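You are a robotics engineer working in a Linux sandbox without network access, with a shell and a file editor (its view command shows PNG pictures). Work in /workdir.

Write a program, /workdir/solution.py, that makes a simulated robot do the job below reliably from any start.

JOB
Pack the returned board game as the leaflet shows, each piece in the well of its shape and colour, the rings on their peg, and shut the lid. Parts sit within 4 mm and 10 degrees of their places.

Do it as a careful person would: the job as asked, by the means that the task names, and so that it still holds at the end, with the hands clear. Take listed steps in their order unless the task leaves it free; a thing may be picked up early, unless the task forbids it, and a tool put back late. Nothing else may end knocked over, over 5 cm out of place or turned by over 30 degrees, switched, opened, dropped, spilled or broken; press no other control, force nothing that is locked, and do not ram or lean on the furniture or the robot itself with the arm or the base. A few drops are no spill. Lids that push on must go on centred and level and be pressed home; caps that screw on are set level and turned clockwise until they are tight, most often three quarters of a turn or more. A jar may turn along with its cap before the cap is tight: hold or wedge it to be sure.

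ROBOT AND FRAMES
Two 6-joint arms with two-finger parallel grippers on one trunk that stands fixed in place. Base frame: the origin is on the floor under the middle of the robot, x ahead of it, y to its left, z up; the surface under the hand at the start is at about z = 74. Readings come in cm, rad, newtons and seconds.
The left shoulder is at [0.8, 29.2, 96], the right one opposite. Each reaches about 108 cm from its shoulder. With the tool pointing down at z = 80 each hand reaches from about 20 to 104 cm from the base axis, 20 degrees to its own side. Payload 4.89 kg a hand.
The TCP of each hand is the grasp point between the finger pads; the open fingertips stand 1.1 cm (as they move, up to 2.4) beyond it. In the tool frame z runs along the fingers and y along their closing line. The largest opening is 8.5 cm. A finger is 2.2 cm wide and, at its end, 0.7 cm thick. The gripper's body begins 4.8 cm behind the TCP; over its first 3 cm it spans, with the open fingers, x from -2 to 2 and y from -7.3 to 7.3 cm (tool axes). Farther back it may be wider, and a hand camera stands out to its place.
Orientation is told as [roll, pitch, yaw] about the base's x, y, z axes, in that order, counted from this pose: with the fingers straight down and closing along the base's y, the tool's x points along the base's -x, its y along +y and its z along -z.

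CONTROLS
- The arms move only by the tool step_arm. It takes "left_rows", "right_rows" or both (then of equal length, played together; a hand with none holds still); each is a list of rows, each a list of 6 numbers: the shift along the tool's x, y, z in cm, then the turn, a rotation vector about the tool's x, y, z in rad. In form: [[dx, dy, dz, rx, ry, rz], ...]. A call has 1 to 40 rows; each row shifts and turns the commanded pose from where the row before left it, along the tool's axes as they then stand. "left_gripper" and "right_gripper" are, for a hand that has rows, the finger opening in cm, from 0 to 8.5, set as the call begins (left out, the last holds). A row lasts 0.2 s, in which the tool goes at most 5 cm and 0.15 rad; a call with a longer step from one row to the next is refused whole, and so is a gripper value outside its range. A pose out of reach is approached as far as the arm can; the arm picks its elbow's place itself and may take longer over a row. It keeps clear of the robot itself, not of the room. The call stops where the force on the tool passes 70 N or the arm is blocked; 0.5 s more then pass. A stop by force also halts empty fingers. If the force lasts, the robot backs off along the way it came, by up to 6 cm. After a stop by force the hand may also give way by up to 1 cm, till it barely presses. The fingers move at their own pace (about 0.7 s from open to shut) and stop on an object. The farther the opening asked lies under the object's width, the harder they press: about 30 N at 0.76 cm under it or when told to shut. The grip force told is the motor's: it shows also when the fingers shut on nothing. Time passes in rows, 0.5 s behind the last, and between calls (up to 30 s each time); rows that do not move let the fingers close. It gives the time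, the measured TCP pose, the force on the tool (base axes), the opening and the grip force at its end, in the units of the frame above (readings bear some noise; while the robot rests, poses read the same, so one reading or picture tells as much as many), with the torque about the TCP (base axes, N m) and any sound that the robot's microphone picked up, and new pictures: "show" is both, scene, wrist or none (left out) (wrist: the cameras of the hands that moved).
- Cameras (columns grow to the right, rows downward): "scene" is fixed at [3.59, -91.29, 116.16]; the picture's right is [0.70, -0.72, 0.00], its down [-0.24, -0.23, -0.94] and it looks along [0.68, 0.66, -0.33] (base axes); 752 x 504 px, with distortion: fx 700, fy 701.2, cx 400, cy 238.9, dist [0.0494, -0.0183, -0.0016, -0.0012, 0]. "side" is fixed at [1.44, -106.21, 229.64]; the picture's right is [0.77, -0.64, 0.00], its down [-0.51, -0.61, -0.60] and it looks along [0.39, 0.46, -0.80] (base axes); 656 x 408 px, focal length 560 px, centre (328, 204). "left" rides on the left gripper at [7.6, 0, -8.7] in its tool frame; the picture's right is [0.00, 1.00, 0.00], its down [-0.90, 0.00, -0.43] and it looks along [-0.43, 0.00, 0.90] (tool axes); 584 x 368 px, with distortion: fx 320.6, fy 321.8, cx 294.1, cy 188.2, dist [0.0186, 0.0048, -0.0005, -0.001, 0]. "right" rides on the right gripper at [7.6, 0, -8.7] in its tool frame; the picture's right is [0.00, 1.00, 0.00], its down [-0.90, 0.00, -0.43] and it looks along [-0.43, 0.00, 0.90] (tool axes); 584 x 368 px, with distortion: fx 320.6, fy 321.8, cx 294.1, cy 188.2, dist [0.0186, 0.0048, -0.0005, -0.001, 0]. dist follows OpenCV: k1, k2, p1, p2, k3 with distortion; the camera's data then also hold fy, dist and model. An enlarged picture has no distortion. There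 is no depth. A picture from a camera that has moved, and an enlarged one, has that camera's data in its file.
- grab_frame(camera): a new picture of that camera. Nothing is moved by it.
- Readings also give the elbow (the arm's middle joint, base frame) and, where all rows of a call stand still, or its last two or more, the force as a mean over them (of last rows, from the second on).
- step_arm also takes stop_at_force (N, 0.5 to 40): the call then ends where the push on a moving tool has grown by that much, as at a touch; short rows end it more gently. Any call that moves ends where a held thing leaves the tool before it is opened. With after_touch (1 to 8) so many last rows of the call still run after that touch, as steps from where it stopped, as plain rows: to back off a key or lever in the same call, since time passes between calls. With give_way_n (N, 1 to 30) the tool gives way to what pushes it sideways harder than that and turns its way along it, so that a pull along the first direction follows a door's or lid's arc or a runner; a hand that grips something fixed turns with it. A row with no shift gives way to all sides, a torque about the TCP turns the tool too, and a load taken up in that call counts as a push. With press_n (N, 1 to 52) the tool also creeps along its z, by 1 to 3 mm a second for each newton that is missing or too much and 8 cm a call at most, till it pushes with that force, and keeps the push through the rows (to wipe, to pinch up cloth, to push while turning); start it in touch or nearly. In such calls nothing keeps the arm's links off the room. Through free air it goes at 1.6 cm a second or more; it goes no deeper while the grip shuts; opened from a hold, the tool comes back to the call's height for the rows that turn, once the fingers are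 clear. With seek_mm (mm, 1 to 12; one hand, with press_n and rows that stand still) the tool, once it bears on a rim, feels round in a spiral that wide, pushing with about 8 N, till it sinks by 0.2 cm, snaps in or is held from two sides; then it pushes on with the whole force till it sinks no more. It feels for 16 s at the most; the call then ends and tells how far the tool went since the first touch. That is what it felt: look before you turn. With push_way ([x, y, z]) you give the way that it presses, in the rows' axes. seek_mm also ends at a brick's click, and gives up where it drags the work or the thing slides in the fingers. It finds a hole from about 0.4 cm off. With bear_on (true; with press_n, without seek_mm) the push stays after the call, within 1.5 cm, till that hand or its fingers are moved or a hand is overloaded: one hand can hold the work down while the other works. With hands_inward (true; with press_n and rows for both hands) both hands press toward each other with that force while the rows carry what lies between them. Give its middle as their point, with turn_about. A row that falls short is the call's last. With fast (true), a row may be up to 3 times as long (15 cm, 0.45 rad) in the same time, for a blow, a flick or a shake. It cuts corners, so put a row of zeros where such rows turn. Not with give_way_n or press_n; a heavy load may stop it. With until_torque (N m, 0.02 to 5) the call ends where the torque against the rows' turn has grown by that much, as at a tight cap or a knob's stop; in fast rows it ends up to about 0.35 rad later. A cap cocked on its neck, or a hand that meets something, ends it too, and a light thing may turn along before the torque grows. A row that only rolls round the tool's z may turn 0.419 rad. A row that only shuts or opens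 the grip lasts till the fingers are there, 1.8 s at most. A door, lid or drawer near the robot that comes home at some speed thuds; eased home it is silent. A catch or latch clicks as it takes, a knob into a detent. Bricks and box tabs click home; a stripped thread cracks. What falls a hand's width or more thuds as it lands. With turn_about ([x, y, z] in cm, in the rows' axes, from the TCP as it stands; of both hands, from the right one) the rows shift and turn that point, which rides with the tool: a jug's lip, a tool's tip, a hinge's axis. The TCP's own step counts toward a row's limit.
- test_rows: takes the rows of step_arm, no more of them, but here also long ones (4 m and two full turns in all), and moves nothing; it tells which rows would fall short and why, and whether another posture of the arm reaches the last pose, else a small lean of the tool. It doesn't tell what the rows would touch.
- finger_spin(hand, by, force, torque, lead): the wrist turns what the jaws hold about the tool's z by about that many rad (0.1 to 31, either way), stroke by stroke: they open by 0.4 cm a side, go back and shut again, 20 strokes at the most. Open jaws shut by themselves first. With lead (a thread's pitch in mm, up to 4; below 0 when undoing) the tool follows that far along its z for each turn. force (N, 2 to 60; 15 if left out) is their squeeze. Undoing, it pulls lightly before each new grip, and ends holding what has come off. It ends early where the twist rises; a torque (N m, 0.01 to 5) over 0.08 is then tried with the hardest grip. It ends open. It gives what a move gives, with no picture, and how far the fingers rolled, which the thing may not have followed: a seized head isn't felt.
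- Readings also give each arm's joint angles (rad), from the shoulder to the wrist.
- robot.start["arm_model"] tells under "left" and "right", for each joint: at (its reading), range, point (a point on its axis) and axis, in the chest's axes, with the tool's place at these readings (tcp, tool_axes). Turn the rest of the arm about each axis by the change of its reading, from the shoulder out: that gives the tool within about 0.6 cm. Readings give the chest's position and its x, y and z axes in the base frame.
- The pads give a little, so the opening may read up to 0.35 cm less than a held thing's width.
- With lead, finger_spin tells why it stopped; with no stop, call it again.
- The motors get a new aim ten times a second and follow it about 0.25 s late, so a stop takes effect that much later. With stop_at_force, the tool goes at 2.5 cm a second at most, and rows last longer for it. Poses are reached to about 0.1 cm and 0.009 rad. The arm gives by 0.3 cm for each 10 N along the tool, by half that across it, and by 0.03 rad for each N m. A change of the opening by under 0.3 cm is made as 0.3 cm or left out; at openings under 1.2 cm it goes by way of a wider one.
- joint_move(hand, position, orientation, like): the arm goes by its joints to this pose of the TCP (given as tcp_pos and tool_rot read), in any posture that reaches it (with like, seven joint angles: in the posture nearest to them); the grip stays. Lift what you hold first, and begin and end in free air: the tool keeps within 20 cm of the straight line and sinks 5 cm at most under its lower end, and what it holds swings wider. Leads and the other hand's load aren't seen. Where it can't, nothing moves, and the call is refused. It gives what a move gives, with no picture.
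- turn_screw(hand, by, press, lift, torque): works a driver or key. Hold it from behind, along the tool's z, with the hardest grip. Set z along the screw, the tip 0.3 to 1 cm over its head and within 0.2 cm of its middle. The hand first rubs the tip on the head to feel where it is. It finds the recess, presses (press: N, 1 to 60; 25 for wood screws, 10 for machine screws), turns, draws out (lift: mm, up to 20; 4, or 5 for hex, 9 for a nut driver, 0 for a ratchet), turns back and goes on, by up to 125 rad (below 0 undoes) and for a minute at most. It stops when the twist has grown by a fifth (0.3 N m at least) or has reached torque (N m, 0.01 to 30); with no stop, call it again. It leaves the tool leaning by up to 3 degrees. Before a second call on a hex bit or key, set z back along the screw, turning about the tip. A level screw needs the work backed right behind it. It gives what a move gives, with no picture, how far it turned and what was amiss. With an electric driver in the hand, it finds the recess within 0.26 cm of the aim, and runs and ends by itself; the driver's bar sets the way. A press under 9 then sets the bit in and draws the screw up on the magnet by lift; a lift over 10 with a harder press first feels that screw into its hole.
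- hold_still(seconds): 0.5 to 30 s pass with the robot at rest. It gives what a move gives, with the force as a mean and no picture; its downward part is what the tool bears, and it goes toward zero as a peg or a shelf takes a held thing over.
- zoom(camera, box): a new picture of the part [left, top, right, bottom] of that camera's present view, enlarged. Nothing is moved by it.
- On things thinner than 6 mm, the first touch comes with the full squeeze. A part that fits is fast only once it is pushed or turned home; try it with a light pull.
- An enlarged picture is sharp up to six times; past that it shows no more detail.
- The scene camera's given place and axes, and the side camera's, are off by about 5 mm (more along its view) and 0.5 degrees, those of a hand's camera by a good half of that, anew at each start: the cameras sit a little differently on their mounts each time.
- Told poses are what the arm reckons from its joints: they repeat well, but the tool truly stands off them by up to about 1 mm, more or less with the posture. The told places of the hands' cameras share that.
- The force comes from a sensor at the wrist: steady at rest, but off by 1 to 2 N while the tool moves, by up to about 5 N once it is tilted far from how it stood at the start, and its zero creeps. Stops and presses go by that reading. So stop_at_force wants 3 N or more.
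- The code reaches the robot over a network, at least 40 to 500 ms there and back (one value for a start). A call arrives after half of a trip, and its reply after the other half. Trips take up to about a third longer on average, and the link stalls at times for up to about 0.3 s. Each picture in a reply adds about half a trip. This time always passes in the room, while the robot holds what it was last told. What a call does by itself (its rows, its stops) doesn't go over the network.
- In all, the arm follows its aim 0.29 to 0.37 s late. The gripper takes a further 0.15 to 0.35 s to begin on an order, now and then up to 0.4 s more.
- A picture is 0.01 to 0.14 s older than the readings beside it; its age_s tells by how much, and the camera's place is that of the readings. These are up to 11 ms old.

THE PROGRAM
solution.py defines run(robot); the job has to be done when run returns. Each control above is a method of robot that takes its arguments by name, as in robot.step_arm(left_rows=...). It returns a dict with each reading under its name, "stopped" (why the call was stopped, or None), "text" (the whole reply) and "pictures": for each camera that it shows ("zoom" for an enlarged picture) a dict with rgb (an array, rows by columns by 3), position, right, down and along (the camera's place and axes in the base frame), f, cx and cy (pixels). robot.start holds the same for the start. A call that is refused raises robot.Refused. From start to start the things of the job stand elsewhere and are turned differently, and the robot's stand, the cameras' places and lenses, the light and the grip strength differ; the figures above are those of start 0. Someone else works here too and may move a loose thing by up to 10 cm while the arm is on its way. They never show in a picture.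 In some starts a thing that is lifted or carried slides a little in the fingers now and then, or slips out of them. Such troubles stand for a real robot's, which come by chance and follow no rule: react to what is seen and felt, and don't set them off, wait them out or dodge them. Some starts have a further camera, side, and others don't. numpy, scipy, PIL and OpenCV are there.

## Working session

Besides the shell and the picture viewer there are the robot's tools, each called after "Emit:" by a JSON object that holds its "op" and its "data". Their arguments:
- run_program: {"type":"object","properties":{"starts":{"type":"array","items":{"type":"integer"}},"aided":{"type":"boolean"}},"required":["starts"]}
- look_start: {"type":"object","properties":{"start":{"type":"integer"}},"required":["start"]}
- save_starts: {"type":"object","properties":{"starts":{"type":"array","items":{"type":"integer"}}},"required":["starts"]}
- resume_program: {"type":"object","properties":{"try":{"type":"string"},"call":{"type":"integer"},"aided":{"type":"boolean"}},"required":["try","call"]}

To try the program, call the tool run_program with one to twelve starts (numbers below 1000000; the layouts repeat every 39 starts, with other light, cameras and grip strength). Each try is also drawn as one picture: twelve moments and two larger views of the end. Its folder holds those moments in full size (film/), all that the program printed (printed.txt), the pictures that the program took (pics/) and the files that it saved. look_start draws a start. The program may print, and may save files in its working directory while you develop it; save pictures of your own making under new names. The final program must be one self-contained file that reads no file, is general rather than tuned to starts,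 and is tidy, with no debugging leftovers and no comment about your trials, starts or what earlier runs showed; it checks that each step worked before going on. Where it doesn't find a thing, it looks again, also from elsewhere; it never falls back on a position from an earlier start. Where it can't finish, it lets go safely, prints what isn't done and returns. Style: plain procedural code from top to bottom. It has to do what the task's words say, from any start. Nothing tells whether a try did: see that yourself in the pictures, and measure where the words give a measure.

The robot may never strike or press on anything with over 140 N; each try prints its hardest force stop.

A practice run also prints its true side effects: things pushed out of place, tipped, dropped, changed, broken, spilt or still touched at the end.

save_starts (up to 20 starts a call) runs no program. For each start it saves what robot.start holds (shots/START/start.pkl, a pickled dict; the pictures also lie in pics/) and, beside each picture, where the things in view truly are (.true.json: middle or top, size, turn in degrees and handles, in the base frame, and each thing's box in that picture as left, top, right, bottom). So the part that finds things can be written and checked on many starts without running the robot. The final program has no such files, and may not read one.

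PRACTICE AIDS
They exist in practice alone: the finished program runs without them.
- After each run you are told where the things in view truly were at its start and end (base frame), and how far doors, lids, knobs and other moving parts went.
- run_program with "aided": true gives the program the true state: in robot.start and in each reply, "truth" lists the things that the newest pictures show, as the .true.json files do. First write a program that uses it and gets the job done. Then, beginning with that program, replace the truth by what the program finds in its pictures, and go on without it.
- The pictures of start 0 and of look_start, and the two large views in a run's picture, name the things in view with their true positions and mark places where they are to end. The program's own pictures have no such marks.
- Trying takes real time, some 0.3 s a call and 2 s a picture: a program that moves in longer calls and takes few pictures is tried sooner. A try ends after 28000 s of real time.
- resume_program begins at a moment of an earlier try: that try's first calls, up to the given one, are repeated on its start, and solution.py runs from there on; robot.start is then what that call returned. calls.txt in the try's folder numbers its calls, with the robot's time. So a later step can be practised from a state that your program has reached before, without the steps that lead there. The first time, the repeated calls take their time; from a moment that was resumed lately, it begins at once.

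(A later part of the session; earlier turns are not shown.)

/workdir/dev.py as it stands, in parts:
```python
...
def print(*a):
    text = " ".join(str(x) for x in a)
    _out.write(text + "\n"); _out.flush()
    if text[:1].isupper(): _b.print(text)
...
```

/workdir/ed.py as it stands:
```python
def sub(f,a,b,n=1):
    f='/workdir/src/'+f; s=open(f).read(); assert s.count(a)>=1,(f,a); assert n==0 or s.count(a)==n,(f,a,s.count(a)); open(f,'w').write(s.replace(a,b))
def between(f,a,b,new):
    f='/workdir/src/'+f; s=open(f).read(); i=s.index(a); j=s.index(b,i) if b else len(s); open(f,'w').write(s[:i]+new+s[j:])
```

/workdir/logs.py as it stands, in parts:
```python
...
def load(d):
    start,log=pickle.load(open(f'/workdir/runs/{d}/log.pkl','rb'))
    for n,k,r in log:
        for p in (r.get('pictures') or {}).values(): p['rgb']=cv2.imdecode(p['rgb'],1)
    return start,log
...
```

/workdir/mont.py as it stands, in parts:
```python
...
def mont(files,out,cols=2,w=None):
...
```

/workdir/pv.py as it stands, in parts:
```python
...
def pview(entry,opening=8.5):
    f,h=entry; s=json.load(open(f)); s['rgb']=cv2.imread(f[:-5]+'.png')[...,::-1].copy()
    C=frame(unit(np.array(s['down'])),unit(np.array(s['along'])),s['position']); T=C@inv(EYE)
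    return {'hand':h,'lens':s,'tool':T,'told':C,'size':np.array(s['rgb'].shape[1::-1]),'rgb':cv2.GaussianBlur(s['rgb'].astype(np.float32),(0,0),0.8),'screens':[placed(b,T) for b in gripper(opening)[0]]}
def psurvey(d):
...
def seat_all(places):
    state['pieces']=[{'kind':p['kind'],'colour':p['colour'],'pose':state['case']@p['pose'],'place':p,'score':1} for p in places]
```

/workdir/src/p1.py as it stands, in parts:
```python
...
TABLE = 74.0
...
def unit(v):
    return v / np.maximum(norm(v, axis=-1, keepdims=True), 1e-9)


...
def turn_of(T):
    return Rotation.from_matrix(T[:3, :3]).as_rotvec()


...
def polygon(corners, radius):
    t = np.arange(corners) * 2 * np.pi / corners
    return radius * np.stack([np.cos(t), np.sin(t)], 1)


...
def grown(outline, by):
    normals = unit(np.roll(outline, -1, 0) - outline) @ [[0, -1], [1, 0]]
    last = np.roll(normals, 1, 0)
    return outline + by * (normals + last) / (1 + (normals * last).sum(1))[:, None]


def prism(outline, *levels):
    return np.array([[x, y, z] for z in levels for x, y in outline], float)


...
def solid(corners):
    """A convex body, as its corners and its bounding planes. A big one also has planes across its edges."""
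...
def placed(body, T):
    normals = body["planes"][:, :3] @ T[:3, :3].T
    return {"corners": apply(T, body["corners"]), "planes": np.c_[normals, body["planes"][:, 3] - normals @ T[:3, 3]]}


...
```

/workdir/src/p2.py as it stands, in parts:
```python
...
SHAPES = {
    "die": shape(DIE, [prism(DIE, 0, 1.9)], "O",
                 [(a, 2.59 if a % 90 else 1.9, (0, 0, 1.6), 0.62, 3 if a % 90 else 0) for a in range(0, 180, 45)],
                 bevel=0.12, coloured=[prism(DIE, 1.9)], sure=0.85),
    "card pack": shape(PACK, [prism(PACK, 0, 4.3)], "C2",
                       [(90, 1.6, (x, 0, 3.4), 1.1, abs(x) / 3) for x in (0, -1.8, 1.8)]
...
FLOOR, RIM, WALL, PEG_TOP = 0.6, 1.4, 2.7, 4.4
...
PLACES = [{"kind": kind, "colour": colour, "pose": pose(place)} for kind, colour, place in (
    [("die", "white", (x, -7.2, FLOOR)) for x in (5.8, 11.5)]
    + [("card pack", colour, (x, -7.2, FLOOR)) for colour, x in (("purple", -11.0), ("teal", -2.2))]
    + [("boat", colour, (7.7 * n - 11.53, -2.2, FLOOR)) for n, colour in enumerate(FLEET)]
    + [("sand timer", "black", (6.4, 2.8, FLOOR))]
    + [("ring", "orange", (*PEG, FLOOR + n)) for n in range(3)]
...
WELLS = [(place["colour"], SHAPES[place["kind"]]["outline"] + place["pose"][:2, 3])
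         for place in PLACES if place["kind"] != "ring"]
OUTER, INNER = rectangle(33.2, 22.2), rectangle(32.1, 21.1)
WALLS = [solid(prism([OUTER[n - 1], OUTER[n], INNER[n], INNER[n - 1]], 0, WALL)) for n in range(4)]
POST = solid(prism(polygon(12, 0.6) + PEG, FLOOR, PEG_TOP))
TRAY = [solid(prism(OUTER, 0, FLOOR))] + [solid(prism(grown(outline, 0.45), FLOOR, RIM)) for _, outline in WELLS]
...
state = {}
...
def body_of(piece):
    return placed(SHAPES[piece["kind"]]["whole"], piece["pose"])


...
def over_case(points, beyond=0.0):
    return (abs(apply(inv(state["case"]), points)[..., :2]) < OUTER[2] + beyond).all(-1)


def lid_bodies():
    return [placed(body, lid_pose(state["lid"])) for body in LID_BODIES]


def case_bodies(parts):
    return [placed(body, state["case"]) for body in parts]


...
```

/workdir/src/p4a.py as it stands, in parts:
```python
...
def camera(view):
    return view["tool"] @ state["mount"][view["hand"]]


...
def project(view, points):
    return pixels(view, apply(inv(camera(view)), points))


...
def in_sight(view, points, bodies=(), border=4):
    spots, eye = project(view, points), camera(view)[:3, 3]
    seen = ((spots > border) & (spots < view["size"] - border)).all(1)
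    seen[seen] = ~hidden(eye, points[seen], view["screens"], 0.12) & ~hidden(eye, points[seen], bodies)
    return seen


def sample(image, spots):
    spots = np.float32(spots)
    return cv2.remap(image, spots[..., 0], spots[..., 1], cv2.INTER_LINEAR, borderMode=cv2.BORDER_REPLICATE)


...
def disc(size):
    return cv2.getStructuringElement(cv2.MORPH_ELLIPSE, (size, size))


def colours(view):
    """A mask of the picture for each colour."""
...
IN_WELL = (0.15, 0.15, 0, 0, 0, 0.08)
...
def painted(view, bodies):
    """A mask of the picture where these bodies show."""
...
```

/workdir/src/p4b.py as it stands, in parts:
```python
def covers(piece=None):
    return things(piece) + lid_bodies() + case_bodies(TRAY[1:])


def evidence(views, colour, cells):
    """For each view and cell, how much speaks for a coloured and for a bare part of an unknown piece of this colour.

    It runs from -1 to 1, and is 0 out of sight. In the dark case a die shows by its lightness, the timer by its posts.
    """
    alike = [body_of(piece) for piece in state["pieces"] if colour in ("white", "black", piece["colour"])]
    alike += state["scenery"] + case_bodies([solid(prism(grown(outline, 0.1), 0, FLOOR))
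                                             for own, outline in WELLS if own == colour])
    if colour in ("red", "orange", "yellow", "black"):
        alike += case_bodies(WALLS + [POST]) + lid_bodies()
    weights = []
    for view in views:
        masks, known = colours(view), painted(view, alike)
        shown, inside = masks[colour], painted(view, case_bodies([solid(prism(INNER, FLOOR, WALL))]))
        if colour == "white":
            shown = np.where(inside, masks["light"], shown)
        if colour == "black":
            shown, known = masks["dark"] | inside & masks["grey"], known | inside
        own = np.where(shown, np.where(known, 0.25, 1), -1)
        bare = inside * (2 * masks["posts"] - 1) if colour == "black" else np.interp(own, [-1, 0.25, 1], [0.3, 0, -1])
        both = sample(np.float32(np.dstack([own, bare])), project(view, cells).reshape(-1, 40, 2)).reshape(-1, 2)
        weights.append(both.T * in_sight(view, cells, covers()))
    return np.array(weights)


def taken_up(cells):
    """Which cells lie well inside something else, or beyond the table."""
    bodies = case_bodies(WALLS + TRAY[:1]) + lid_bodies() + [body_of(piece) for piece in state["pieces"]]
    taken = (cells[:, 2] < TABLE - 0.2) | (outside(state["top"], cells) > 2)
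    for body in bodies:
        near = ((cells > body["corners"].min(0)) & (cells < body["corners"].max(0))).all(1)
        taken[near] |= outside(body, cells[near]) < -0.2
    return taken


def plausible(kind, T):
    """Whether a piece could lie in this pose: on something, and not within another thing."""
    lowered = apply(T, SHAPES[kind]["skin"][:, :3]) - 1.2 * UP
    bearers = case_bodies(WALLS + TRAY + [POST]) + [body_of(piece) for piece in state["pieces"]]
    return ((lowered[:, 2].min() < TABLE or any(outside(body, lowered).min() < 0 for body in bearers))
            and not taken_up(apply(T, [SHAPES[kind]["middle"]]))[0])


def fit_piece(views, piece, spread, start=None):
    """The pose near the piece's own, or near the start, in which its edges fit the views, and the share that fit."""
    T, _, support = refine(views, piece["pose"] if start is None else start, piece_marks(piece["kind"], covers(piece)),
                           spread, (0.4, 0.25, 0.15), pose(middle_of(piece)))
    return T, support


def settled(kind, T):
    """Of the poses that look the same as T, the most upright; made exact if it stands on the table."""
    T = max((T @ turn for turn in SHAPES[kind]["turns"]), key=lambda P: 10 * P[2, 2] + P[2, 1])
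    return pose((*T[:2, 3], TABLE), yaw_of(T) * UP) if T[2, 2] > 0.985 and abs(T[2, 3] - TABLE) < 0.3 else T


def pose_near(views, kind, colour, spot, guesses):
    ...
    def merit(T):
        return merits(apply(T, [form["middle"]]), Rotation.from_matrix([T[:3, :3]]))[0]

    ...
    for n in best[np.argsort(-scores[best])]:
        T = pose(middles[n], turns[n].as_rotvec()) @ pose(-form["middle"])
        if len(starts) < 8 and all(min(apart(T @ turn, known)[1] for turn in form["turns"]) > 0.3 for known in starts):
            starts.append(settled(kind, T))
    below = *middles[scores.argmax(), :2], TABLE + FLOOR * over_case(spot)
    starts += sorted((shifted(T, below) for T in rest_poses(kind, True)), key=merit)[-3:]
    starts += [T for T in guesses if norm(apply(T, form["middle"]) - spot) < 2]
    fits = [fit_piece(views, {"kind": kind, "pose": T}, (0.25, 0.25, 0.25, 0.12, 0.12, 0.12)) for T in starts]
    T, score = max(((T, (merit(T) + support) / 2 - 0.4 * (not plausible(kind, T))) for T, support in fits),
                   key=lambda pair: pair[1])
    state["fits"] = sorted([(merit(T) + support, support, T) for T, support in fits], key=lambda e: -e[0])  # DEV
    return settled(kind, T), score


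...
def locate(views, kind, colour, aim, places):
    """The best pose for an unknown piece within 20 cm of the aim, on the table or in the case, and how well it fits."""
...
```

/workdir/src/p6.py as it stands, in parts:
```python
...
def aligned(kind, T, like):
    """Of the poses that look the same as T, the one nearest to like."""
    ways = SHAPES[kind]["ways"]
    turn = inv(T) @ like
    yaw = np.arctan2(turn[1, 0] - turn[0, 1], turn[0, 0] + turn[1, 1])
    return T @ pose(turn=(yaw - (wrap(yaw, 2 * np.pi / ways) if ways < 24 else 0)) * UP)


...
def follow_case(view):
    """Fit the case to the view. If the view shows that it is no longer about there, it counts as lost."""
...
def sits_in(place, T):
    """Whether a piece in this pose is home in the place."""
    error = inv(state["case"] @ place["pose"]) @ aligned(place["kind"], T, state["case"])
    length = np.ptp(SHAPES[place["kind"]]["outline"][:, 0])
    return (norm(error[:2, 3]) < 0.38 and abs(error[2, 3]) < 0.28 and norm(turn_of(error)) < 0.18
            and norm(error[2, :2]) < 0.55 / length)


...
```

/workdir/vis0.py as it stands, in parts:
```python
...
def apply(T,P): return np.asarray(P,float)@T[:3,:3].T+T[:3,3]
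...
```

View /workdir/v/a.png

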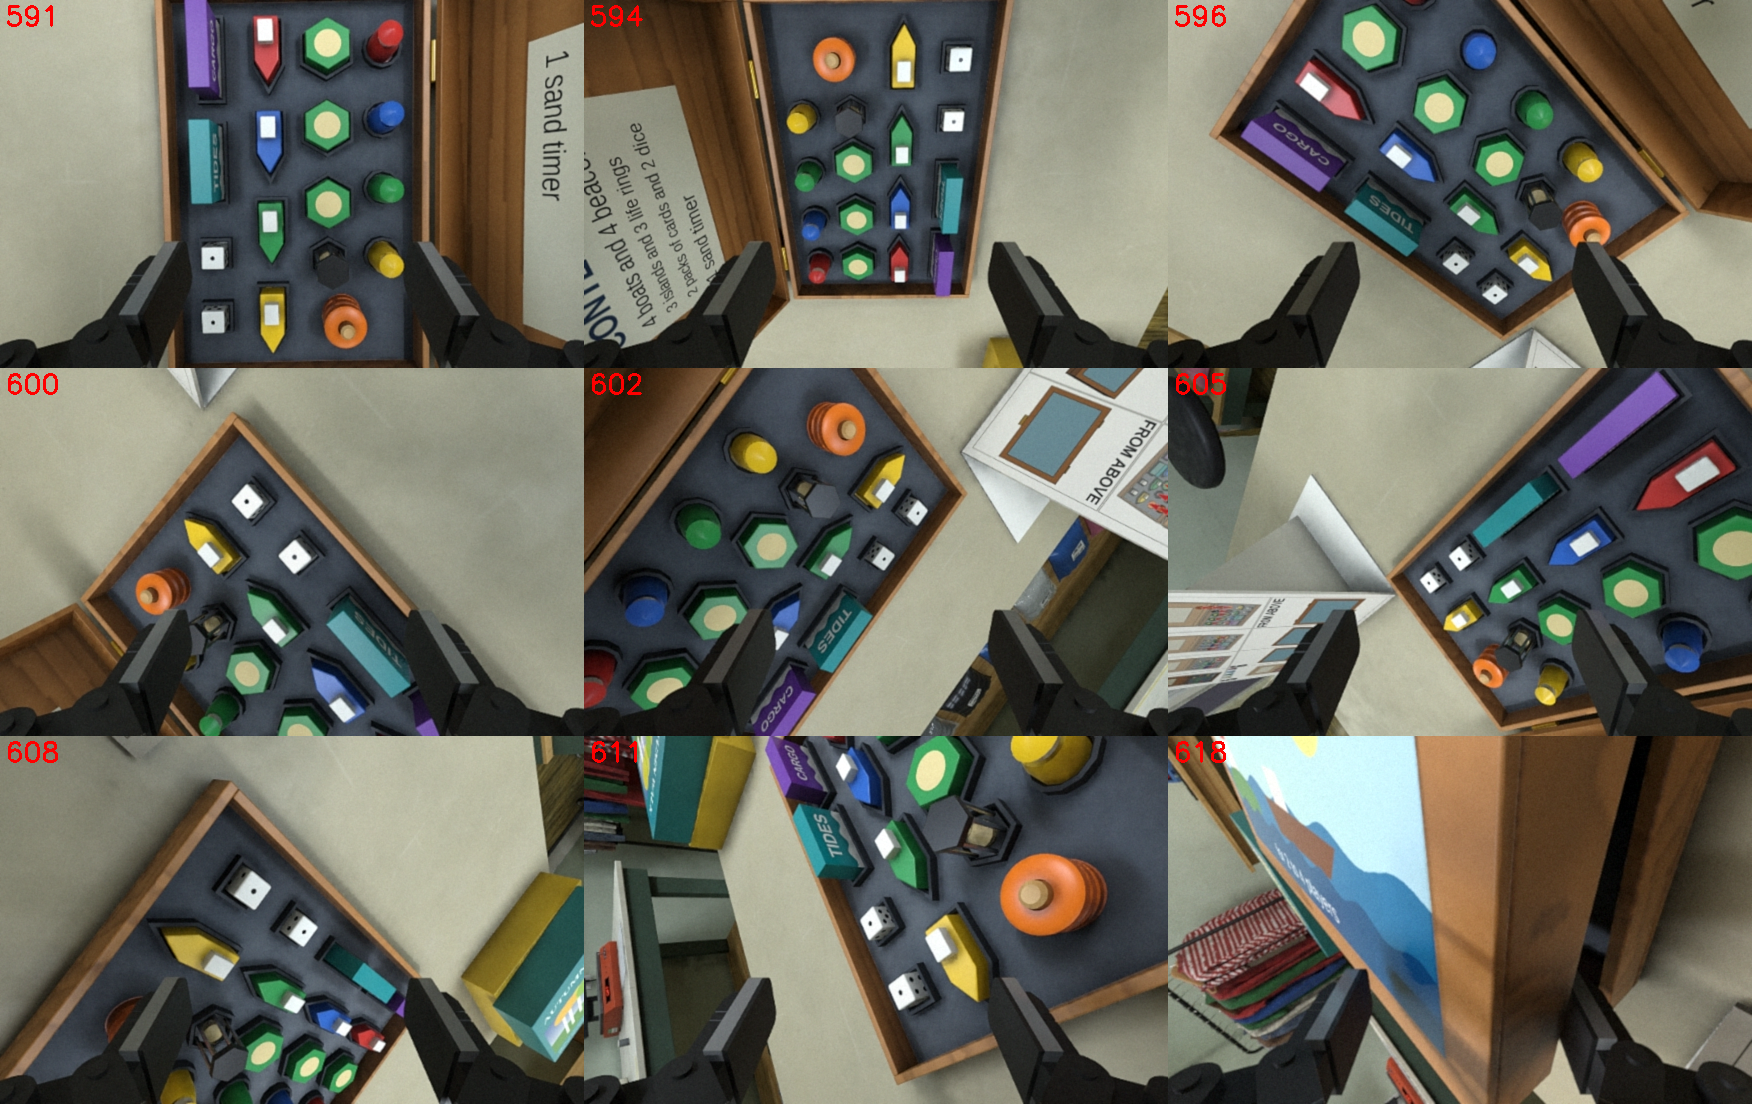

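```bash
cd /workdir && cat > x2.py <<'E'
# collect: for each run of 038, the state and all pictures that show the timer's well
exec(open('pv.py').read())
import io,contextlib
out={}
for d in sorted(glob.glob('runs/038_*')):
    d=os.path.basename(d)
    with contextlib.redirect_stdout(io.StringIO()): S=psurvey(d)
    out[d]=dict(state),S
pickle.dump(out,open('s038.pkl','wb'))
E
cat > x3.py <<'E'
exec(open('pv.py').read())
R=pickle.load(open('s038.pkl','rb')); ims=[]
for d,(st,S) in R.items():
    state.clear(); state.update(st); T0=state['case']@PLACES[8]['pose']; got=0
    for n in list(S)[-2::-1]:
        v=pview(S[n]); c=apply(T0,[0,0,2.2]); ray=camera(v)[:3,3]-c
        if not in_sight(v,apply(T0,[[0,0,0],[0,0,4.4]]),lid_bodies(),50).all() or not 0.6<unit(ray)[2]<0.93 or norm(ray)<18: continue
        x,y=np.int32(project(v,c)); h=int(3.6*320/norm(ray)); cr=lambda im:cv2.resize(im[max(y-h,0):y+h,max(x-h,0):x+h],(120,120))
        rgb=v['rgb']/state['tint'][v['hand']]; hue,pur,li=cv2.split(cv2.cvtColor(rgb,cv2.COLOR_RGB2HSV))
        sand=(abs(hue-42)<14)&(pur>0.2)&(pur<0.65)
        P=project(v,apply(T0,prism(polygon(8,0.4),0.9,1.3)))[None]
        print(d[9:],n,round(unit(ray)[2],2),*[np.percentile(sample(a,P),[25,50,75]).round(2) for a in (hue,pur,li)])
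        ims+=[cr(np.uint8(np.clip(rgb[...,::-1]*200,0,255))),cv2.cvtColor(cr(np.uint8(sand)*255),cv2.COLOR_GRAY2BGR)]
        got+=1
        if got==3: break
mont(ims,'v/a.png',12,120)
E
export OMP_NUM_THREADS=1; python3 x2.py; python3 x3.py
```

```text
108 1034 0.83 [45.5  45.96 46.57] [0.3  0.34 0.36] [0.55 0.7  0.74]
108 1024 0.88 [41.51 44.06 44.68] [0.22 0.3  0.35] [0.28 0.36 0.73]
108 1022 0.88 [45.46 47.35 56.25] [0.25 0.31 0.34] [0.4  0.52 0.57]
109 480 0.88 [45.44 46.53 48.69] [0.3  0.31 0.34] [0.43 0.46 0.63]
109 478 0.88 [44.5  48.75 59.88] [0.25 0.32 0.38] [0.28 0.44 0.53]
109 391 0.77 [44.53 45.38 54.23] [0.26 0.32 0.36] [0.55 0.67 0.76]
110 508 0.88 [44.88 45.4  46.36] [0.26 0.32 0.34] [0.45 0.56 0.67]
110 461 0.66 [45.25 46.83 49.76] [0.29 0.3  0.33] [0.39 0.51 0.7 ]
110 458 0.84 [44.36 44.77 45.43] [0.32 0.34 0.35] [0.5  0.64 0.82]
111 535 0.7 [44.14 44.59 45.12] [0.32 0.33 0.35] [0.68 0.7  0.72]
111 533 0.7 [44.31 45.31 45.76] [0.31 0.33 0.34] [0.73 0.79 0.8 ]
111 527 0.86 [45.38 46.01 47.4 ] [0.26 0.32 0.35] [0.48 0.69 0.72]
112 611 0.82 [44.94 45.73 46.89] [0.31 0.31 0.32] [0.73 0.78 0.85]
112 605 0.71 [47.89 48.44 50.79] [0.24 0.28 0.31] [0.58 0.67 0.73]
112 602 0.91 [45.15 46.02 54.78] [0.26 0.33 0.35] [0.3  0.45 0.58]
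113 513 0.83 [45.08 45.67 46.13] [0.32 0.33 0.36] [0.46 0.59 0.62]
113 488 0.83 [45.58 47.98 78.97] [0.16 0.3  0.33] [0.46 0.78 0.95]
113 478 0.84 [45.64 46.13 93.82] [0.18 0.3  0.32] [0.41 0.89 1.03]
114 469 0.86 [45.03 45.86 47.61] [0.32 0.35 0.37] [0.49 0.63 0.7 ]
114 382 0.77 [44.47 45.18 54.63] [0.31 0.33 0.35] [0.57 0.67 0.86]
114 373 0.77 [46.57 47.02 47.36] [0.38 0.39 0.39] [0.72 0.75 0.77]
115 479 0.89 [45.78 46.45 49.84] [0.22 0.29 0.31] [0.42 0.55 0.6 ]
115 477 0.93 [ 51.98  86.48 195.08] [0.07 0.1  0.26] [0.35 0.51 0.52]
115 388 0.76 [45.6  46.02 59.12] [0.28 0.3  0.35] [0.47 0.57 0.89]
116 656 0.87 [40.75 44.13 44.9 ] [0.26 0.3  0.31] [0.37 0.41 0.6 ]
116 653 0.84 [44.11 46.76 47.31] [0.32 0.33 0.35] [0.66 0.75 0.82]
116 651 0.89 [ 42.82  45.57 103.12] [0.04 0.33 0.36] [0.29 0.45 0.52]
117 522 0.78 [46.37 47.09 49.84] [0.29 0.31 0.35] [0.42 0.63 0.64]
117 432 0.77 [45.53 46.06 56.36] [0.25 0.31 0.34] [0.57 0.72 0.79]
117 422 0.78 [47.09 47.45 47.84] [0.41 0.42 0.43] [0.59 0.63 0.66]
118 657 0.79 [44.91 45.36 48.04] [0.29 0.32 0.34] [0.59 0.65 0.71]
118 571 0.84 [44.91 46.29 68.06] [0.25 0.33 0.36] [0.31 0.55 0.77]
118 532 0.73 [44.56 45.67 46.35] [0.3  0.32 0.34] [0.53 0.68 0.73]
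119 614 0.9 [45.39 45.85 47.69] [0.3  0.31 0.33] [0.53 0.56 0.6 ]
119 612 0.88 [46.63 47.24 50.31] [0.28 0.3  0.32] [0.44 0.48 0.6 ]
119 585 0.85 [44.44 45.66 50.26] [0.21 0.31 0.36] [0.39 0.59 0.63]
```

View /workdir/v/a.png

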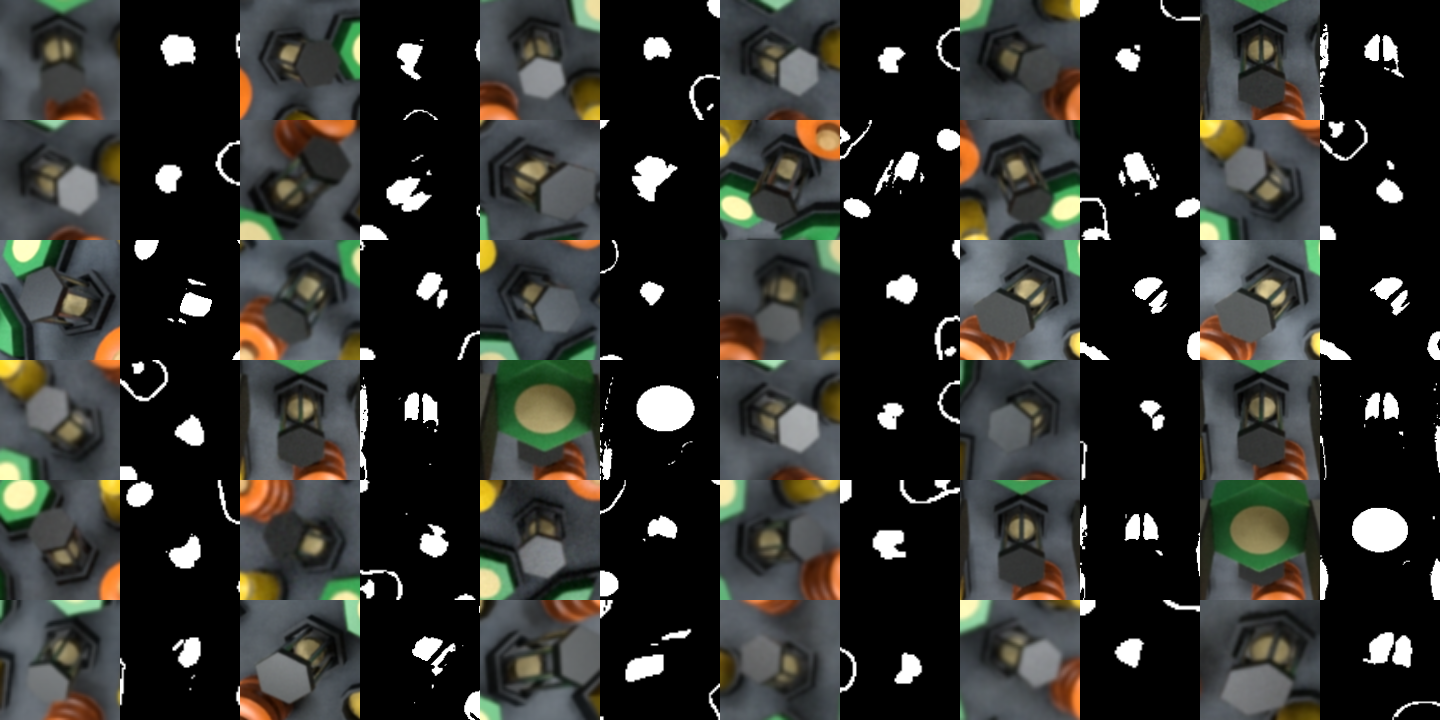

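```bash
cd /workdir && cat ed.py; grep -n "sand\b\|posts" src/p4*.py; cat > x4.py <<'E'
exec(open('pv.py').read())
import io,contextlib
R=pickle.load(open('s038.pkl','rb')); place=PLACES[8]
FINAL={'038_start112':[(591,594,596),(600,602,605)],'038_start108':[(300,302,304,306),(1026,1029,1031)]}
for d,(st,S) in list(R.items())[int(sys.argv[1])::2]:
    out=[]
    for ns in FINAL.get(d,[list(S)[-4:-1]])+[list(S)[8:11],list(S)[11:14]]:
        state.clear(); state.update(st); empty=ns[0]<100
        seat_all([] if empty else PLACES[:8] if ns[0]==300 else [p for p in PLACES if p is not place])
        with contextlib.redirect_stdout(io.StringIO()):
            V=[pview(S[n]) for n in ns]
            for v in V: follow_case(v)
            T0=state['case']@place['pose']
            T,sc=locate(V,'sand timer','black',apply(T0,[0,0,1.4]),[place])
            sup=fit_piece(V,{'kind':'sand timer','pose':T},IN_WELL)[1]
        out.append(f"{'empty' if empty else 'THERE'} {sc:.2f} (edges {sup:.2f}) {'in' if sits_in(place,T) else 'case' if over_case(T[:3,3]) else 'table'}")
    print(d[9:],' | '.join(out),flush=True)
E
export OMP_NUM_THREADS=1; time (python3 x4.py 0 > o1.txt & python3 x4.py 1 > o2.txt; wait); sort o1.txt o2.txt
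```

```text
def sub(f,a,b,n=1):
    f='/workdir/src/'+f; s=open(f).read(); assert s.count(a)>=1,(f,a); assert n==0 or s.count(a)==n,(f,a,s.count(a)); open(f,'w').write(s.replace(a,b))
def between(f,a,b,new):
    f='/workdir/src/'+f; s=open(f).read(); i=s.index(a); j=s.index(b,i) if b else len(s); open(f,'w').write(s[:i]+new+s[j:])
src/p4a.py:96:        masks["posts"] = cv2.morphologyEx(ridges, cv2.MORPH_CLOSE, disc(15)) > 0
src/p4b.py:10:    It runs from -1 to 1, and is 0 out of sight. In the dark case a die shows by its lightness, the timer by its posts.
src/p4b.py:26:        bare = inside * (2 * masks["posts"] - 1) if colour == "black" else np.interp(own, [-1, 0.25, 1], [0.3, 0, -1])
src/p4b.py:107:    """The timer's pose, turned end for end if the views show the sand at its top."""
src/p4b.py:114:    print("   sand", purities.round(1))  # DEV
src/p4b.py:135:    return (sand_down(views, best[0]), best[1]) if kind == "sand timer" else best
108 THERE 0.33 (edges 0.67) in | THERE 0.32 (edges 0.64) case | empty 0.60 (edges 0.90) table | empty 0.47 (edges 0.84) table
109 THERE 0.41 (edges 0.88) in | empty 0.29 (edges 0.49) table | empty 0.41 (edges 0.64) table
110 THERE 0.34 (edges 0.74) in | empty 0.50 (edges 0.75) table | empty 0.28 (edges 0.23) table
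111 THERE 0.32 (edges 0.76) in | empty 0.08 (edges 0.44) case | empty 0.14 (edges 0.33) case
112 THERE 0.30 (edges 0.62) case | THERE 0.31 (edges 0.74) in | empty 0.09 (edges 0.31) case | empty 0.24 (edges 0.45) table
113 THERE 0.30 (edges 0.61) case | empty 0.25 (edges 0.53) table | empty 0.14 (edges 0.31) case
114 THERE 0.27 (edges 0.57) in | empty 0.51 (edges 0.80) table | empty 0.15 (edges 0.34) case
115 THERE 0.44 (edges 0.85) case | empty 0.32 (edges 0.51) table | empty 0.38 (edges 0.55) table
116 THERE 0.22 (edges 0.55) case | empty 0.10 (edges 0.25) case | empty 0.12 (edges 0.35) case
117 THERE 0.30 (edges 0.61) in | empty 0.27 (edges 0.45) table | empty 0.38 (edges 0.76) table
118 THERE 0.34 (edges 0.69) in | empty 0.34 (edges 0.51) table | empty 0.38 (edges 0.64) table
119 THERE 0.38 (edges 0.71) in | empty 0.30 (edges 0.42) table | empty 0.19 (edges 0.42) table
real	3m3.242s
user	5m15.520s
sys	0m14.021s
```

```bash
cd /workdir && python3 - <<'E'
from ed import *
sub('p4a.py','''        masks["posts"] = cv2.morphologyEx(ridges, cv2.MORPH_CLOSE, disc(15)) > 0
''','''        masks["posts"] = cv2.morphologyEx(ridges, cv2.MORPH_CLOSE, disc(15)) > 0
        sand = np.uint8((abs(hue - 46) < 9) & (abs(purity - 0.35) < 0.12) & (white > 0.2))
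        masks["sand"] = cv2.morphologyEx(sand, cv2.MORPH_OPEN, disc(3)) > 0
''')
between('p4b.py','def evidence(','def taken_up(','''def timer_signs(view, known):
    """Where the timer's posts show in the case, or its sand and what is round that."""
    masks, floor = colours(view), case_bodies([solid(prism(INNER, 0, FLOOR))])
    wells = case_bodies([solid(prism(grown(outline, 0.2), 0, FLOOR)) for own, outline in WELLS if own != "black"])
    sand = np.uint8(masks["sand"] & painted(view, floor) & ~known & ~painted(view, wells))
    size = SANDSIZE * view["lens"]["f"] / (camera(view)[2, 3] - TABLE)
    return masks["posts"] | (cv2.dilate(sand, disc(int(size) | 1)) > 0)


def evidence(views, colour, cells):
    """For each view and cell, how much speaks for a coloured and for a bare part of an unknown piece of this colour.

    It runs from -1 to 1, and is 0 out of sight. In the dark case a die shows by its lightness.
    """
    alike = [body_of(piece) for piece in state["pieces"] if colour in ("white", "black", piece["colour"])]
    alike += state["scenery"] + case_bodies([solid(prism(grown(outline, 0.1), 0, FLOOR))
                                             for own, outline in WELLS if own == colour != "black"])
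    if colour in ("red", "orange", "yellow", "black"):
        alike += case_bodies(WALLS + [POST]) + lid_bodies()
    weights = []
    for view in views:
        masks, known = colours(view), painted(view, alike)
        shown, inside = masks[colour], painted(view, case_bodies([solid(prism(INNER, FLOOR, WALL))]))
        if colour == "white":
            shown = np.where(inside, masks["light"], shown)
        if colour == "black":
            own = np.where(masks["dark"] | inside & masks["grey"], np.where(known | inside, 0.25, 1), -1)
            bare = inside * np.where(timer_signs(view, known), 1, NOSIGN)
        else:
            own = np.where(shown, np.where(known, 0.25, 1), -1)
            bare = np.interp(own, [-1, 0.25, 1], [0.3, 0, -1])
        both = sample(np.float32(np.dstack([own, bare])), project(view, cells).reshape(-1, 40, 2)).reshape(-1, 2)
        weights.append(both.T * in_sight(view, cells, covers()))
    return np.array(weights)


SANDSIZE, NOSIGN = 1.2, -1

''')
E
sed -i 's/^R=pickle/if len(sys.argv)>2: SANDSIZE,NOSIGN=map(float,sys.argv[2:4])\nR=pickle/' x4.py
export OMP_NUM_THREADS=1; time (python3 x4.py 0 > o1.txt & python3 x4.py 1 > o2.txt; wait); sort o1.txt o2.txt
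```

```text
108 THERE 0.39 (edges 0.67) in | THERE 0.36 (edges 0.63) case | empty 0.60 (edges 0.90) table | empty 0.47 (edges 0.84) table
109 THERE 0.49 (edges 0.92) in | empty 0.29 (edges 0.49) table | empty 0.41 (edges 0.64) table
110 THERE 0.43 (edges 0.79) in | empty 0.50 (edges 0.75) table | empty 0.28 (edges 0.23) table
111 THERE 0.45 (edges 0.55) case | empty 0.08 (edges 0.44) case | empty 0.14 (edges 0.33) case
112 THERE 0.33 (edges 0.57) in | THERE 0.44 (edges 0.58) case | empty 0.09 (edges 0.31) case | empty 0.24 (edges 0.45) table
113 THERE 0.39 (edges 0.76) case | empty 0.25 (edges 0.53) table | empty 0.14 (edges 0.31) case
114 THERE 0.34 (edges 0.60) case | empty 0.51 (edges 0.80) table | empty 0.15 (edges 0.34) case
115 THERE 0.50 (edges 0.89) in | empty 0.32 (edges 0.51) table | empty 0.38 (edges 0.55) table
116 THERE 0.35 (edges 0.56) case | empty 0.10 (edges 0.25) case | empty 0.12 (edges 0.35) case
117 THERE 0.39 (edges 0.65) case | empty 0.27 (edges 0.45) table | empty 0.38 (edges 0.76) table
118 THERE 0.46 (edges 0.66) case | empty 0.34 (edges 0.51) table | empty 0.38 (edges 0.64) table
119 THERE 0.45 (edges 0.77) in | empty 0.30 (edges 0.42) table | empty 0.19 (edges 0.42) table
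real	3m15.896s
user	5m30.096s
sys	0m14.886s
```

```bash
cd /workdir && python3 - <<'E'
from ed import *
between('p4b.py','def timer_signs(','def evidence(','''def sand_of(view):
    """A mask of the picture where the timer's sand shows in the case."""
    wells = [solid(prism(grown(outline, 0.2), 0, FLOOR)) for colour, outline in WELLS if colour != "black"]
    alike = case_bodies(wells + WALLS + [POST]) + lid_bodies() + [body_of(piece) for piece in state["pieces"]]
    return colours(view)["sand"] & painted(view, case_bodies(TRAY[:1])) & ~painted(view, alike)


def sand_share(views, T):
    """How well the views of the case show sand where a timer in this pose has it, at either end."""
    hits, looks = np.zeros(2), np.zeros(2)
    caps = [placed(body, T) for body in SHAPES["sand timer"]["bodies"][:2]]
    for view, end in itertools.product(views, (0, 1)):
        points = apply(T, prism(polygon(8, 0.4), 0.9 + 2.2 * end, 1.3 + 2.2 * end))
        seen = in_sight(view, points, covers() + caps)
        hits[end] += (seen * sample(np.float32(sand_of(view)), project(view, points)[None])).sum()
        looks[end] += seen.sum()
    return (hits / looks.clip(24)).max()


''')
sub('p4b.py','''            bare = inside * np.where(timer_signs(view, known), 1, NOSIGN)
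''','''            size = int(1.2 * view["lens"]["f"] / (camera(view)[2, 3] - TABLE)) | 1
            bare = inside * np.where(masks["posts"] | cv2.dilate(np.uint8(sand_of(view)), disc(size)), 1, -1)
''')
sub('p4b.py','''SANDSIZE, NOSIGN = 1.2, -1

''','')
sub('p4b.py','''    T, score = max(((T, (merit(T) + support) / 2''','''    state["fits"] = [(T, merit(T), support, sand_share(views, T), plausible(kind, T)) for T, support in fits]  # DEV
    T, score = max(((T, (merit(T) + support) / 2''')
E
cat > x4.py <<'E'
exec(open('pv.py').read())
import io,contextlib
R=pickle.load(open('s038.pkl','rb')); place=PLACES[8]
FINAL={'038_start112':[(591,594,596),(600,602,605)],'038_start108':[(300,302,304,306),(1026,1029,1031)]}
_pn=pose_near; ALL=[]
def pose_near(*a):
    r=_pn(*a); F.extend(state['fits']); return r
for d,(st,S) in list(R.items())[int(sys.argv[1])::2]:
    for ns in FINAL.get(d,[list(S)[-4:-1]])+[list(S)[8:11],list(S)[11:14]]:
        state.clear(); state.update(st); empty=ns[0]<100; F=[]
        seat_all([] if empty else PLACES[:8] if ns[0]==300 else [p for p in PLACES if p is not place])
        with contextlib.redirect_stdout(io.StringIO()):
            V=[pview(S[n]) for n in ns]
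            for v in V: follow_case(v)
            T0=state['case']@place['pose']
            T,sc=locate(V,'sand timer','black',apply(T0,[0,0,1.4]),[place])
            Ts,sup=fit_piece(V,{'kind':'sand timer','pose':T0},IN_WELL)
        rows=[]
        for P,m,s,sand,ok in F:
            P=settled('sand timer',P); E=inv(T0)@aligned('sand timer',P,T0)
            rows.append((norm(apply(E,[0,0,2.2])-[0,0,2.2]),np.degrees(norm(turn_of(E))),m,s,sand,ok,over_case(P[:3,3]),sits_in(place,P)))
        ALL.append((d[9:],empty,sup,sand_share(V,Ts),np.array(rows,float)))
pickle.dump(ALL,open(f'x4_{sys.argv[1]}.pkl','wb'))
E
cat > x5.py <<'E'
import pickle,numpy as np
np.set_printoptions(precision=2,suppress=True,linewidth=200)
A=sorted(pickle.load(open('x4_0.pkl','rb'))+pickle.load(open('x4_1.pkl','rb')),key=lambda a:(a[1],a[0]))
for d,empty,sup,sand,R in A:
    R=R[R[:,6]>0]; sc=(np.maximum(R[:,2],0.6*R[:,4])+R[:,3])/2-0.4*(1-R[:,5]); far=(R[:,0]>0.5)|(R[:,1]>14)
    print(d,'empty' if empty else 'THERE',f'seat edges {sup:.2f} sand {sand:.2f} | best {sc.max():.2f}',R[sc.argmax(),[0,1,2,3,4,7]],'' if empty else f'| best wrong {sc[far].max():.2f} {R[far][sc[far].argmax(),:5]}')
E
export OMP_NUM_THREADS=1; time (python3 x4.py 0 & python3 x4.py 1 ; wait); python3 x5.py
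```

```text
Traceback (most recent call last):
  File "/workdir/x4.py", line 19, in <module>
    for P,m,s,sand,ok in F:
        ^^^^^^^^^^^^^
ValueError: not enough values to unpack (expected 5, got 3)
Traceback (most recent call last):
  File "/workdir/x4.py", line 19, in <module>
    for P,m,s,sand,ok in F:
        ^^^^^^^^^^^^^
ValueError: not enough values to unpack (expected 5, got 3)

real	0m19.905s
user	0m36.406s
sys	0m1.403s
Traceback (most recent call last):
  File "/workdir/x5.py", line 3, in <module>
    A=sorted(pickle.load(open('x4_0.pkl','rb'))+pickle.load(open('x4_1.pkl','rb')),key=lambda a:(a[1],a[0]))
                         ~~~~^^^^^^^^^^^^^^^^^
FileNotFoundError: [Errno 2] No such file or directory: 'x4_0.pkl'
```

```bash
cd /workdir && grep -n 'fits' src/p4b.py; python3 - <<'E'
import re
f='/workdir/src/p4b.py'; L=open(f).read().split('\n')
L=[l for l in L if not ('state["fits"]' in l and 'sand_share' not in l)]
open(f,'w').write('\n'.join(L))
E
export OMP_NUM_THREADS=1; time (python3 x4.py 0 & python3 x4.py 1 ; wait); python3 x5.py
```

```text
121:    fits = [fit_piece(views, {"kind": kind, "pose": T}, (0.25, 0.25, 0.25, 0.12, 0.12, 0.12)) for T in starts]
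122:    state["fits"] = [(T, merit(T), support, sand_share(views, T), plausible(kind, T)) for T, support in fits]  # DEV
123:    T, score = max(((T, (merit(T) + support) / 2 - 0.4 * (not plausible(kind, T))) for T, support in fits),
125:    state["fits"] = sorted([(merit(T) + support, support, T) for T, support in fits], key=lambda e: -e[0])  # DEV
142:    """The best pose for an unknown piece within 20 cm of the aim, on the table or in the case, and how well it fits."""
108 THERE seat edges 0.69 sand 0.39 | best 0.53 [0.22 6.26 0.09 0.61 0.73 0.  ] | best wrong 0.38 [ 0.22 29.78  0.08  0.41  0.58]
108 THERE seat edges 0.59 sand 0.13 | best 0.43 [ 0.1  14.11  0.07  0.52  0.57  0.  ] | best wrong 0.43 [ 0.1  14.11  0.07  0.52  0.57]
109 THERE seat edges 0.82 sand 0.78 | best 0.67 [0.31 4.42 0.03 0.78 0.92 0.  ] | best wrong 0.56 [0.73 8.68 0.12 0.64 0.79]
110 THERE seat edges 0.67 sand 0.67 | best 0.61 [0.17 8.01 0.09 0.72 0.83 1.  ] | best wrong 0.60 [ 0.18 30.22  0.11  0.64  0.94]
111 THERE seat edges 0.77 sand 1.00 | best 0.68 [0.07 1.25 0.11 0.77 0.99 1.  ] | best wrong 0.51 [0.54 5.78 0.34 0.5  0.87]
112 THERE seat edges 0.62 sand 0.42 | best 0.47 [ 0.16 16.87  0.08  0.54  0.67  0.  ] | best wrong 0.47 [ 0.16 16.87  0.08  0.54  0.67]
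112 THERE seat edges 0.73 sand 0.90 | best 0.65 [0.12 2.01 0.07 0.75 0.92 1.  ] | best wrong 0.54 [ 0.22 14.46  0.13  0.52  0.92]
113 THERE seat edges 0.64 sand 0.67 | best 0.56 [0.34 8.62 0.12 0.66 0.75 0.  ] | best wrong 0.50 [ 0.33 19.57  0.1   0.55  0.76]
114 THERE seat edges 0.55 sand 0.54 | best 0.51 [0.33 5.89 0.07 0.62 0.67 0.  ] | best wrong 0.46 [ 0.35 27.78  0.1   0.55  0.62]
115 THERE seat edges 0.77 sand 0.63 | best 0.58 [0.19 3.05 0.11 0.88 0.48 1.  ] | best wrong 0.55 [ 0.14 26.05  0.1   0.66  0.73]
116 THERE seat edges 0.54 sand 0.86 | best 0.53 [ 0.23 10.06  0.14  0.56  0.83  0.  ] | best wrong 0.49 [ 0.17 25.87  0.12  0.47  0.85]
117 THERE seat edges 0.58 sand 0.62 | best 0.56 [0.26 5.27 0.14 0.64 0.81 0.  ] | best wrong 0.46 [ 0.43 17.75  0.13  0.54  0.64]
118 THERE seat edges 0.71 sand 0.56 | best 0.60 [0.08 4.26 0.1  0.73 0.77 1.  ] | best wrong 0.52 [ 0.31 19.1   0.09  0.67  0.62]
119 THERE seat edges 0.70 sand 0.79 | best 0.67 [0.15 4.86 0.14 0.76 0.98 1.  ] | best wrong 0.60 [ 0.13 20.08  0.11  0.61  1.  ]
108 empty seat edges 0.24 sand 0.00 | best 0.17 [ 1.14 40.61 -0.21  0.35  0.    0.  ] 
108 empty seat edges 0.22 sand 0.00 | best 0.18 [ 0.84 11.   -0.07  0.36  0.    0.  ] 
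109 empty seat edges 0.31 sand 0.00 | best 0.21 [ 1.06 27.18 -0.6   0.43  0.    0.  ] 
109 empty seat edges 0.33 sand 0.00 | best 0.17 [ 0.17  7.31 -0.29  0.33  0.    1.  ] 
110 empty seat edges 0.24 sand 0.00 | best 0.19 [ 1.16 40.24 -0.26  0.37  0.    0.  ] 
110 empty seat edges 0.20 sand 0.00 | best 0.15 [ 0.38 26.08 -0.3   0.29  0.    0.  ] 
111 empty seat edges 0.22 sand 0.00 | best 0.23 [ 1.14 31.39 -0.34  0.46  0.    0.  ] 
111 empty seat edges 0.22 sand 0.00 | best 0.18 [ 7.16 15.35 -0.42  0.36  0.    0.  ] 
112 empty seat edges 0.27 sand 0.00 | best 0.18 [ 0.33 23.67 -0.36  0.36  0.    0.  ] 
112 empty seat edges 0.32 sand 0.00 | best 0.23 [ 1.19 21.21 -0.26  0.45  0.    0.  ] 
113 empty seat edges 0.34 sand 0.00 | best 0.22 [ 1.21 29.76 -0.59  0.44  0.    0.  ] 
113 empty seat edges 0.21 sand 0.00 | best 0.19 [ 6.72 11.32 -0.21  0.38  0.    0.  ] 
114 empty seat edges 0.22 sand 0.00 | best 0.19 [ 1.03 39.23 -0.31  0.37  0.    0.  ] 
114 empty seat edges 0.24 sand 0.00 | best 0.18 [ 0.86 15.66 -0.09  0.37  0.    0.  ] 
115 empty seat edges 0.23 sand 0.00 | best 0.19 [ 0.86 15.37 -0.11  0.38  0.    0.  ] 
115 empty seat edges 0.25 sand 0.00 | best 0.18 [ 0.25 20.86 -0.42  0.36  0.    0.  ] 
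116 empty seat edges 0.19 sand 0.00 | best 0.17 [ 0.89 30.18 -0.38  0.34  0.    0.  ] 
116 empty seat edges 0.22 sand 0.00 | best 0.18 [ 0.86 19.63 -0.11  0.36  0.    0.  ] 
117 empty seat edges 0.22 sand 0.00 | best 0.21 [ 0.75  9.52 -0.09  0.41  0.    0.  ] 
117 empty seat edges 0.26 sand 0.00 | best 0.26 [10.35 89.45 -0.21  0.53  0.    0.  ] 
118 empty seat edges 0.27 sand 0.00 | best 0.20 [ 0.95 38.87 -0.27  0.4   0.    0.  ] 
118 empty seat edges 0.20 sand 0.00 | best 0.18 [ 0.89 34.53 -0.23  0.35  0.    0.  ] 
119 empty seat edges 0.21 sand 0.00 | best 0.18 [ 0.98 33.62 -0.23  0.36  0.    0.  ] 
119 empty seat edges 0.23 sand 0.00 | best 0.18 [ 0.75 31.26 -0.23  0.36  0.    0.  ] 
real	5m7.547s
user	8m56.241s
sys	0m16.758s
```

```bash
cd /workdir && sed -n 1,160p src/p4b.py | grep -n "" | sed -n '1,30p;100,160p'
```

```text
1:
2:
3:def covers(piece=None):
4:    return things(piece) + lid_bodies() + case_bodies(TRAY[1:])
5:
6:
7:def sand_of(view):
8:    """A mask of the picture where the timer's sand shows in the case."""
9:    wells = [solid(prism(grown(outline, 0.2), 0, FLOOR)) for colour, outline in WELLS if colour != "black"]
10:    alike = case_bodies(wells + WALLS + [POST]) + lid_bodies() + [body_of(piece) for piece in state["pieces"]]
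11:    return colours(view)["sand"] & painted(view, case_bodies(TRAY[:1])) & ~painted(view, alike)
12:
13:
14:def sand_share(views, T):
15:    """How well the views of the case show sand where a timer in this pose has it, at either end."""
16:    hits, looks = np.zeros(2), np.zeros(2)
17:    caps = [placed(body, T) for body in SHAPES["sand timer"]["bodies"][:2]]
18:    for view, end in itertools.product(views, (0, 1)):
19:        points = apply(T, prism(polygon(8, 0.4), 0.9 + 2.2 * end, 1.3 + 2.2 * end))
20:        seen = in_sight(view, points, covers() + caps)
21:        hits[end] += (seen * sample(np.float32(sand_of(view)), project(view, points)[None])).sum()
22:        looks[end] += seen.sum()
23:    return (hits / looks.clip(24)).max()
24:
25:
26:def evidence(views, colour, cells):
27:    """For each view and cell, how much speaks for a coloured and for a bare part of an unknown piece of this colour.
28:
29:    It runs from -1 to 1, and is 0 out of sight. In the dark case a die shows by its lightness.
30:    """
100:                        for ray, weight in zip(rays, weights)) / looks - taken[index]).mean(1)
101:
102:    def merit(T):
103:        return merits(apply(T, [form["middle"]]), Rotation.from_matrix([T[:3, :3]]))[0]
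104:
105:    middles, turns = spot + 0.6 * dice.normal(size=(3000, 3)), Rotation.from_quat(dice.normal(size=(3000, 4)))
106:    best = np.argsort(-merits(middles, turns))[:50]
107:    for spread in np.geomspace(0.5, 0.05, 14):
108:        steps = spread * dice.normal(size=(50, 20, 6)) * (np.arange(20) > 0)[:, None]
109:        parents, steps = np.repeat(best, 20), steps.reshape(-1, 6)
110:        middles, turns = middles[parents] + steps[:, :3], Rotation.from_rotvec(steps[:, 3:]) * turns[parents]
111:        scores = merits(middles, turns)
112:        best = 20 * np.arange(50) + scores.reshape(50, 20).argmax(1)
113:    starts = []
114:    for n in best[np.argsort(-scores[best])]:
115:        T = pose(middles[n], turns[n].as_rotvec()) @ pose(-form["middle"])
116:        if len(starts) < 8 and all(min(apart(T @ turn, known)[1] for turn in form["turns"]) > 0.3 for known in starts):
117:            starts.append(settled(kind, T))
118:    below = *middles[scores.argmax(), :2], TABLE + FLOOR * over_case(spot)
119:    starts += sorted((shifted(T, below) for T in rest_poses(kind, True)), key=merit)[-3:]
120:    starts += [T for T in guesses if norm(apply(T, form["middle"]) - spot) < 2]
121:    fits = [fit_piece(views, {"kind": kind, "pose": T}, (0.25, 0.25, 0.25, 0.12, 0.12, 0.12)) for T in starts]
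122:    state["fits"] = [(T, merit(T), support, sand_share(views, T), plausible(kind, T)) for T, support in fits]  # DEV
123:    T, score = max(((T, (merit(T) + support) / 2 - 0.4 * (not plausible(kind, T))) for T, support in fits),
124:                   key=lambda pair: pair[1])
125:    return settled(kind, T), score
126:
127:
128:def sand_down(views, T):
129:    """The timer's pose, turned end for end if the views show the sand at its top."""
130:    purities = np.zeros(2)
131:    for view, end in itertools.product(views, (0, 1)):
132:        points = apply(T, prism(polygon(8, 0.4), 0.9 + 2.2 * end, 1.3 + 2.2 * end))
133:        rgb = sample(view["rgb"], project(view, points)[None]) / state["tint"][view["hand"]]
134:        hue, purity, _ = cv2.cvtColor(rgb, cv2.COLOR_RGB2HSV)[0].T
135:        purities[end] += (purity * (abs(hue - 45) < 20) * (purity < 0.65) * in_sight(view, points, covers())).sum()
136:    print("   sand", purities.round(1))  # DEV
137:    return T if purities[0] >= purities[1] else T @ pose(4.4 * UP, (np.pi, 0, 0))
138:
139:
140:def locate(views, kind, colour, aim, places):
141:    """The best pose for an unknown piece within 20 cm of the aim, on the table or in the case, and how well it fits."""
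142:    cells = np.r_[aim[:2] - 20, TABLE + 0.5] + 0.5 * grid(range(80), range(80), range(10))
143:    votes = evidence(views, colour, cells).sum(0)
144:    votes = (votes.max(0) if colour == "black" else votes[0]).clip(0) ** 2 * ~taken_up(cells)
145:    votes = uniform_filter(votes.reshape(80, 80, 10), 3).ravel() / (1 + norm(cells - aim, axis=1) / 20)
146:    spots = []
147:    for _ in range(3):
148:        spots.append(cells[votes.argmax()])
149:        votes[norm((cells - spots[-1])[:, :2], axis=1) < 3] = 0
150:    guesses = [state["case"] @ place["pose"] for place in places]
151:    spots[1:1] = [apply(T, SHAPES[kind]["middle"]) for T in guesses if norm(T[:3, 3] - aim) < 8]
152:    guesses += [T for place in places for T in cocked(place)]
153:    best = None, -9
154:    for spot in spots:
155:        if best[1] < 0.65:
156:            best = max(best, pose_near(views, kind, colour, spot, guesses), key=lambda pair: pair[1])
157:    return (sand_down(views, best[0]), best[1]) if kind == "sand timer" else best
158:
159:
```

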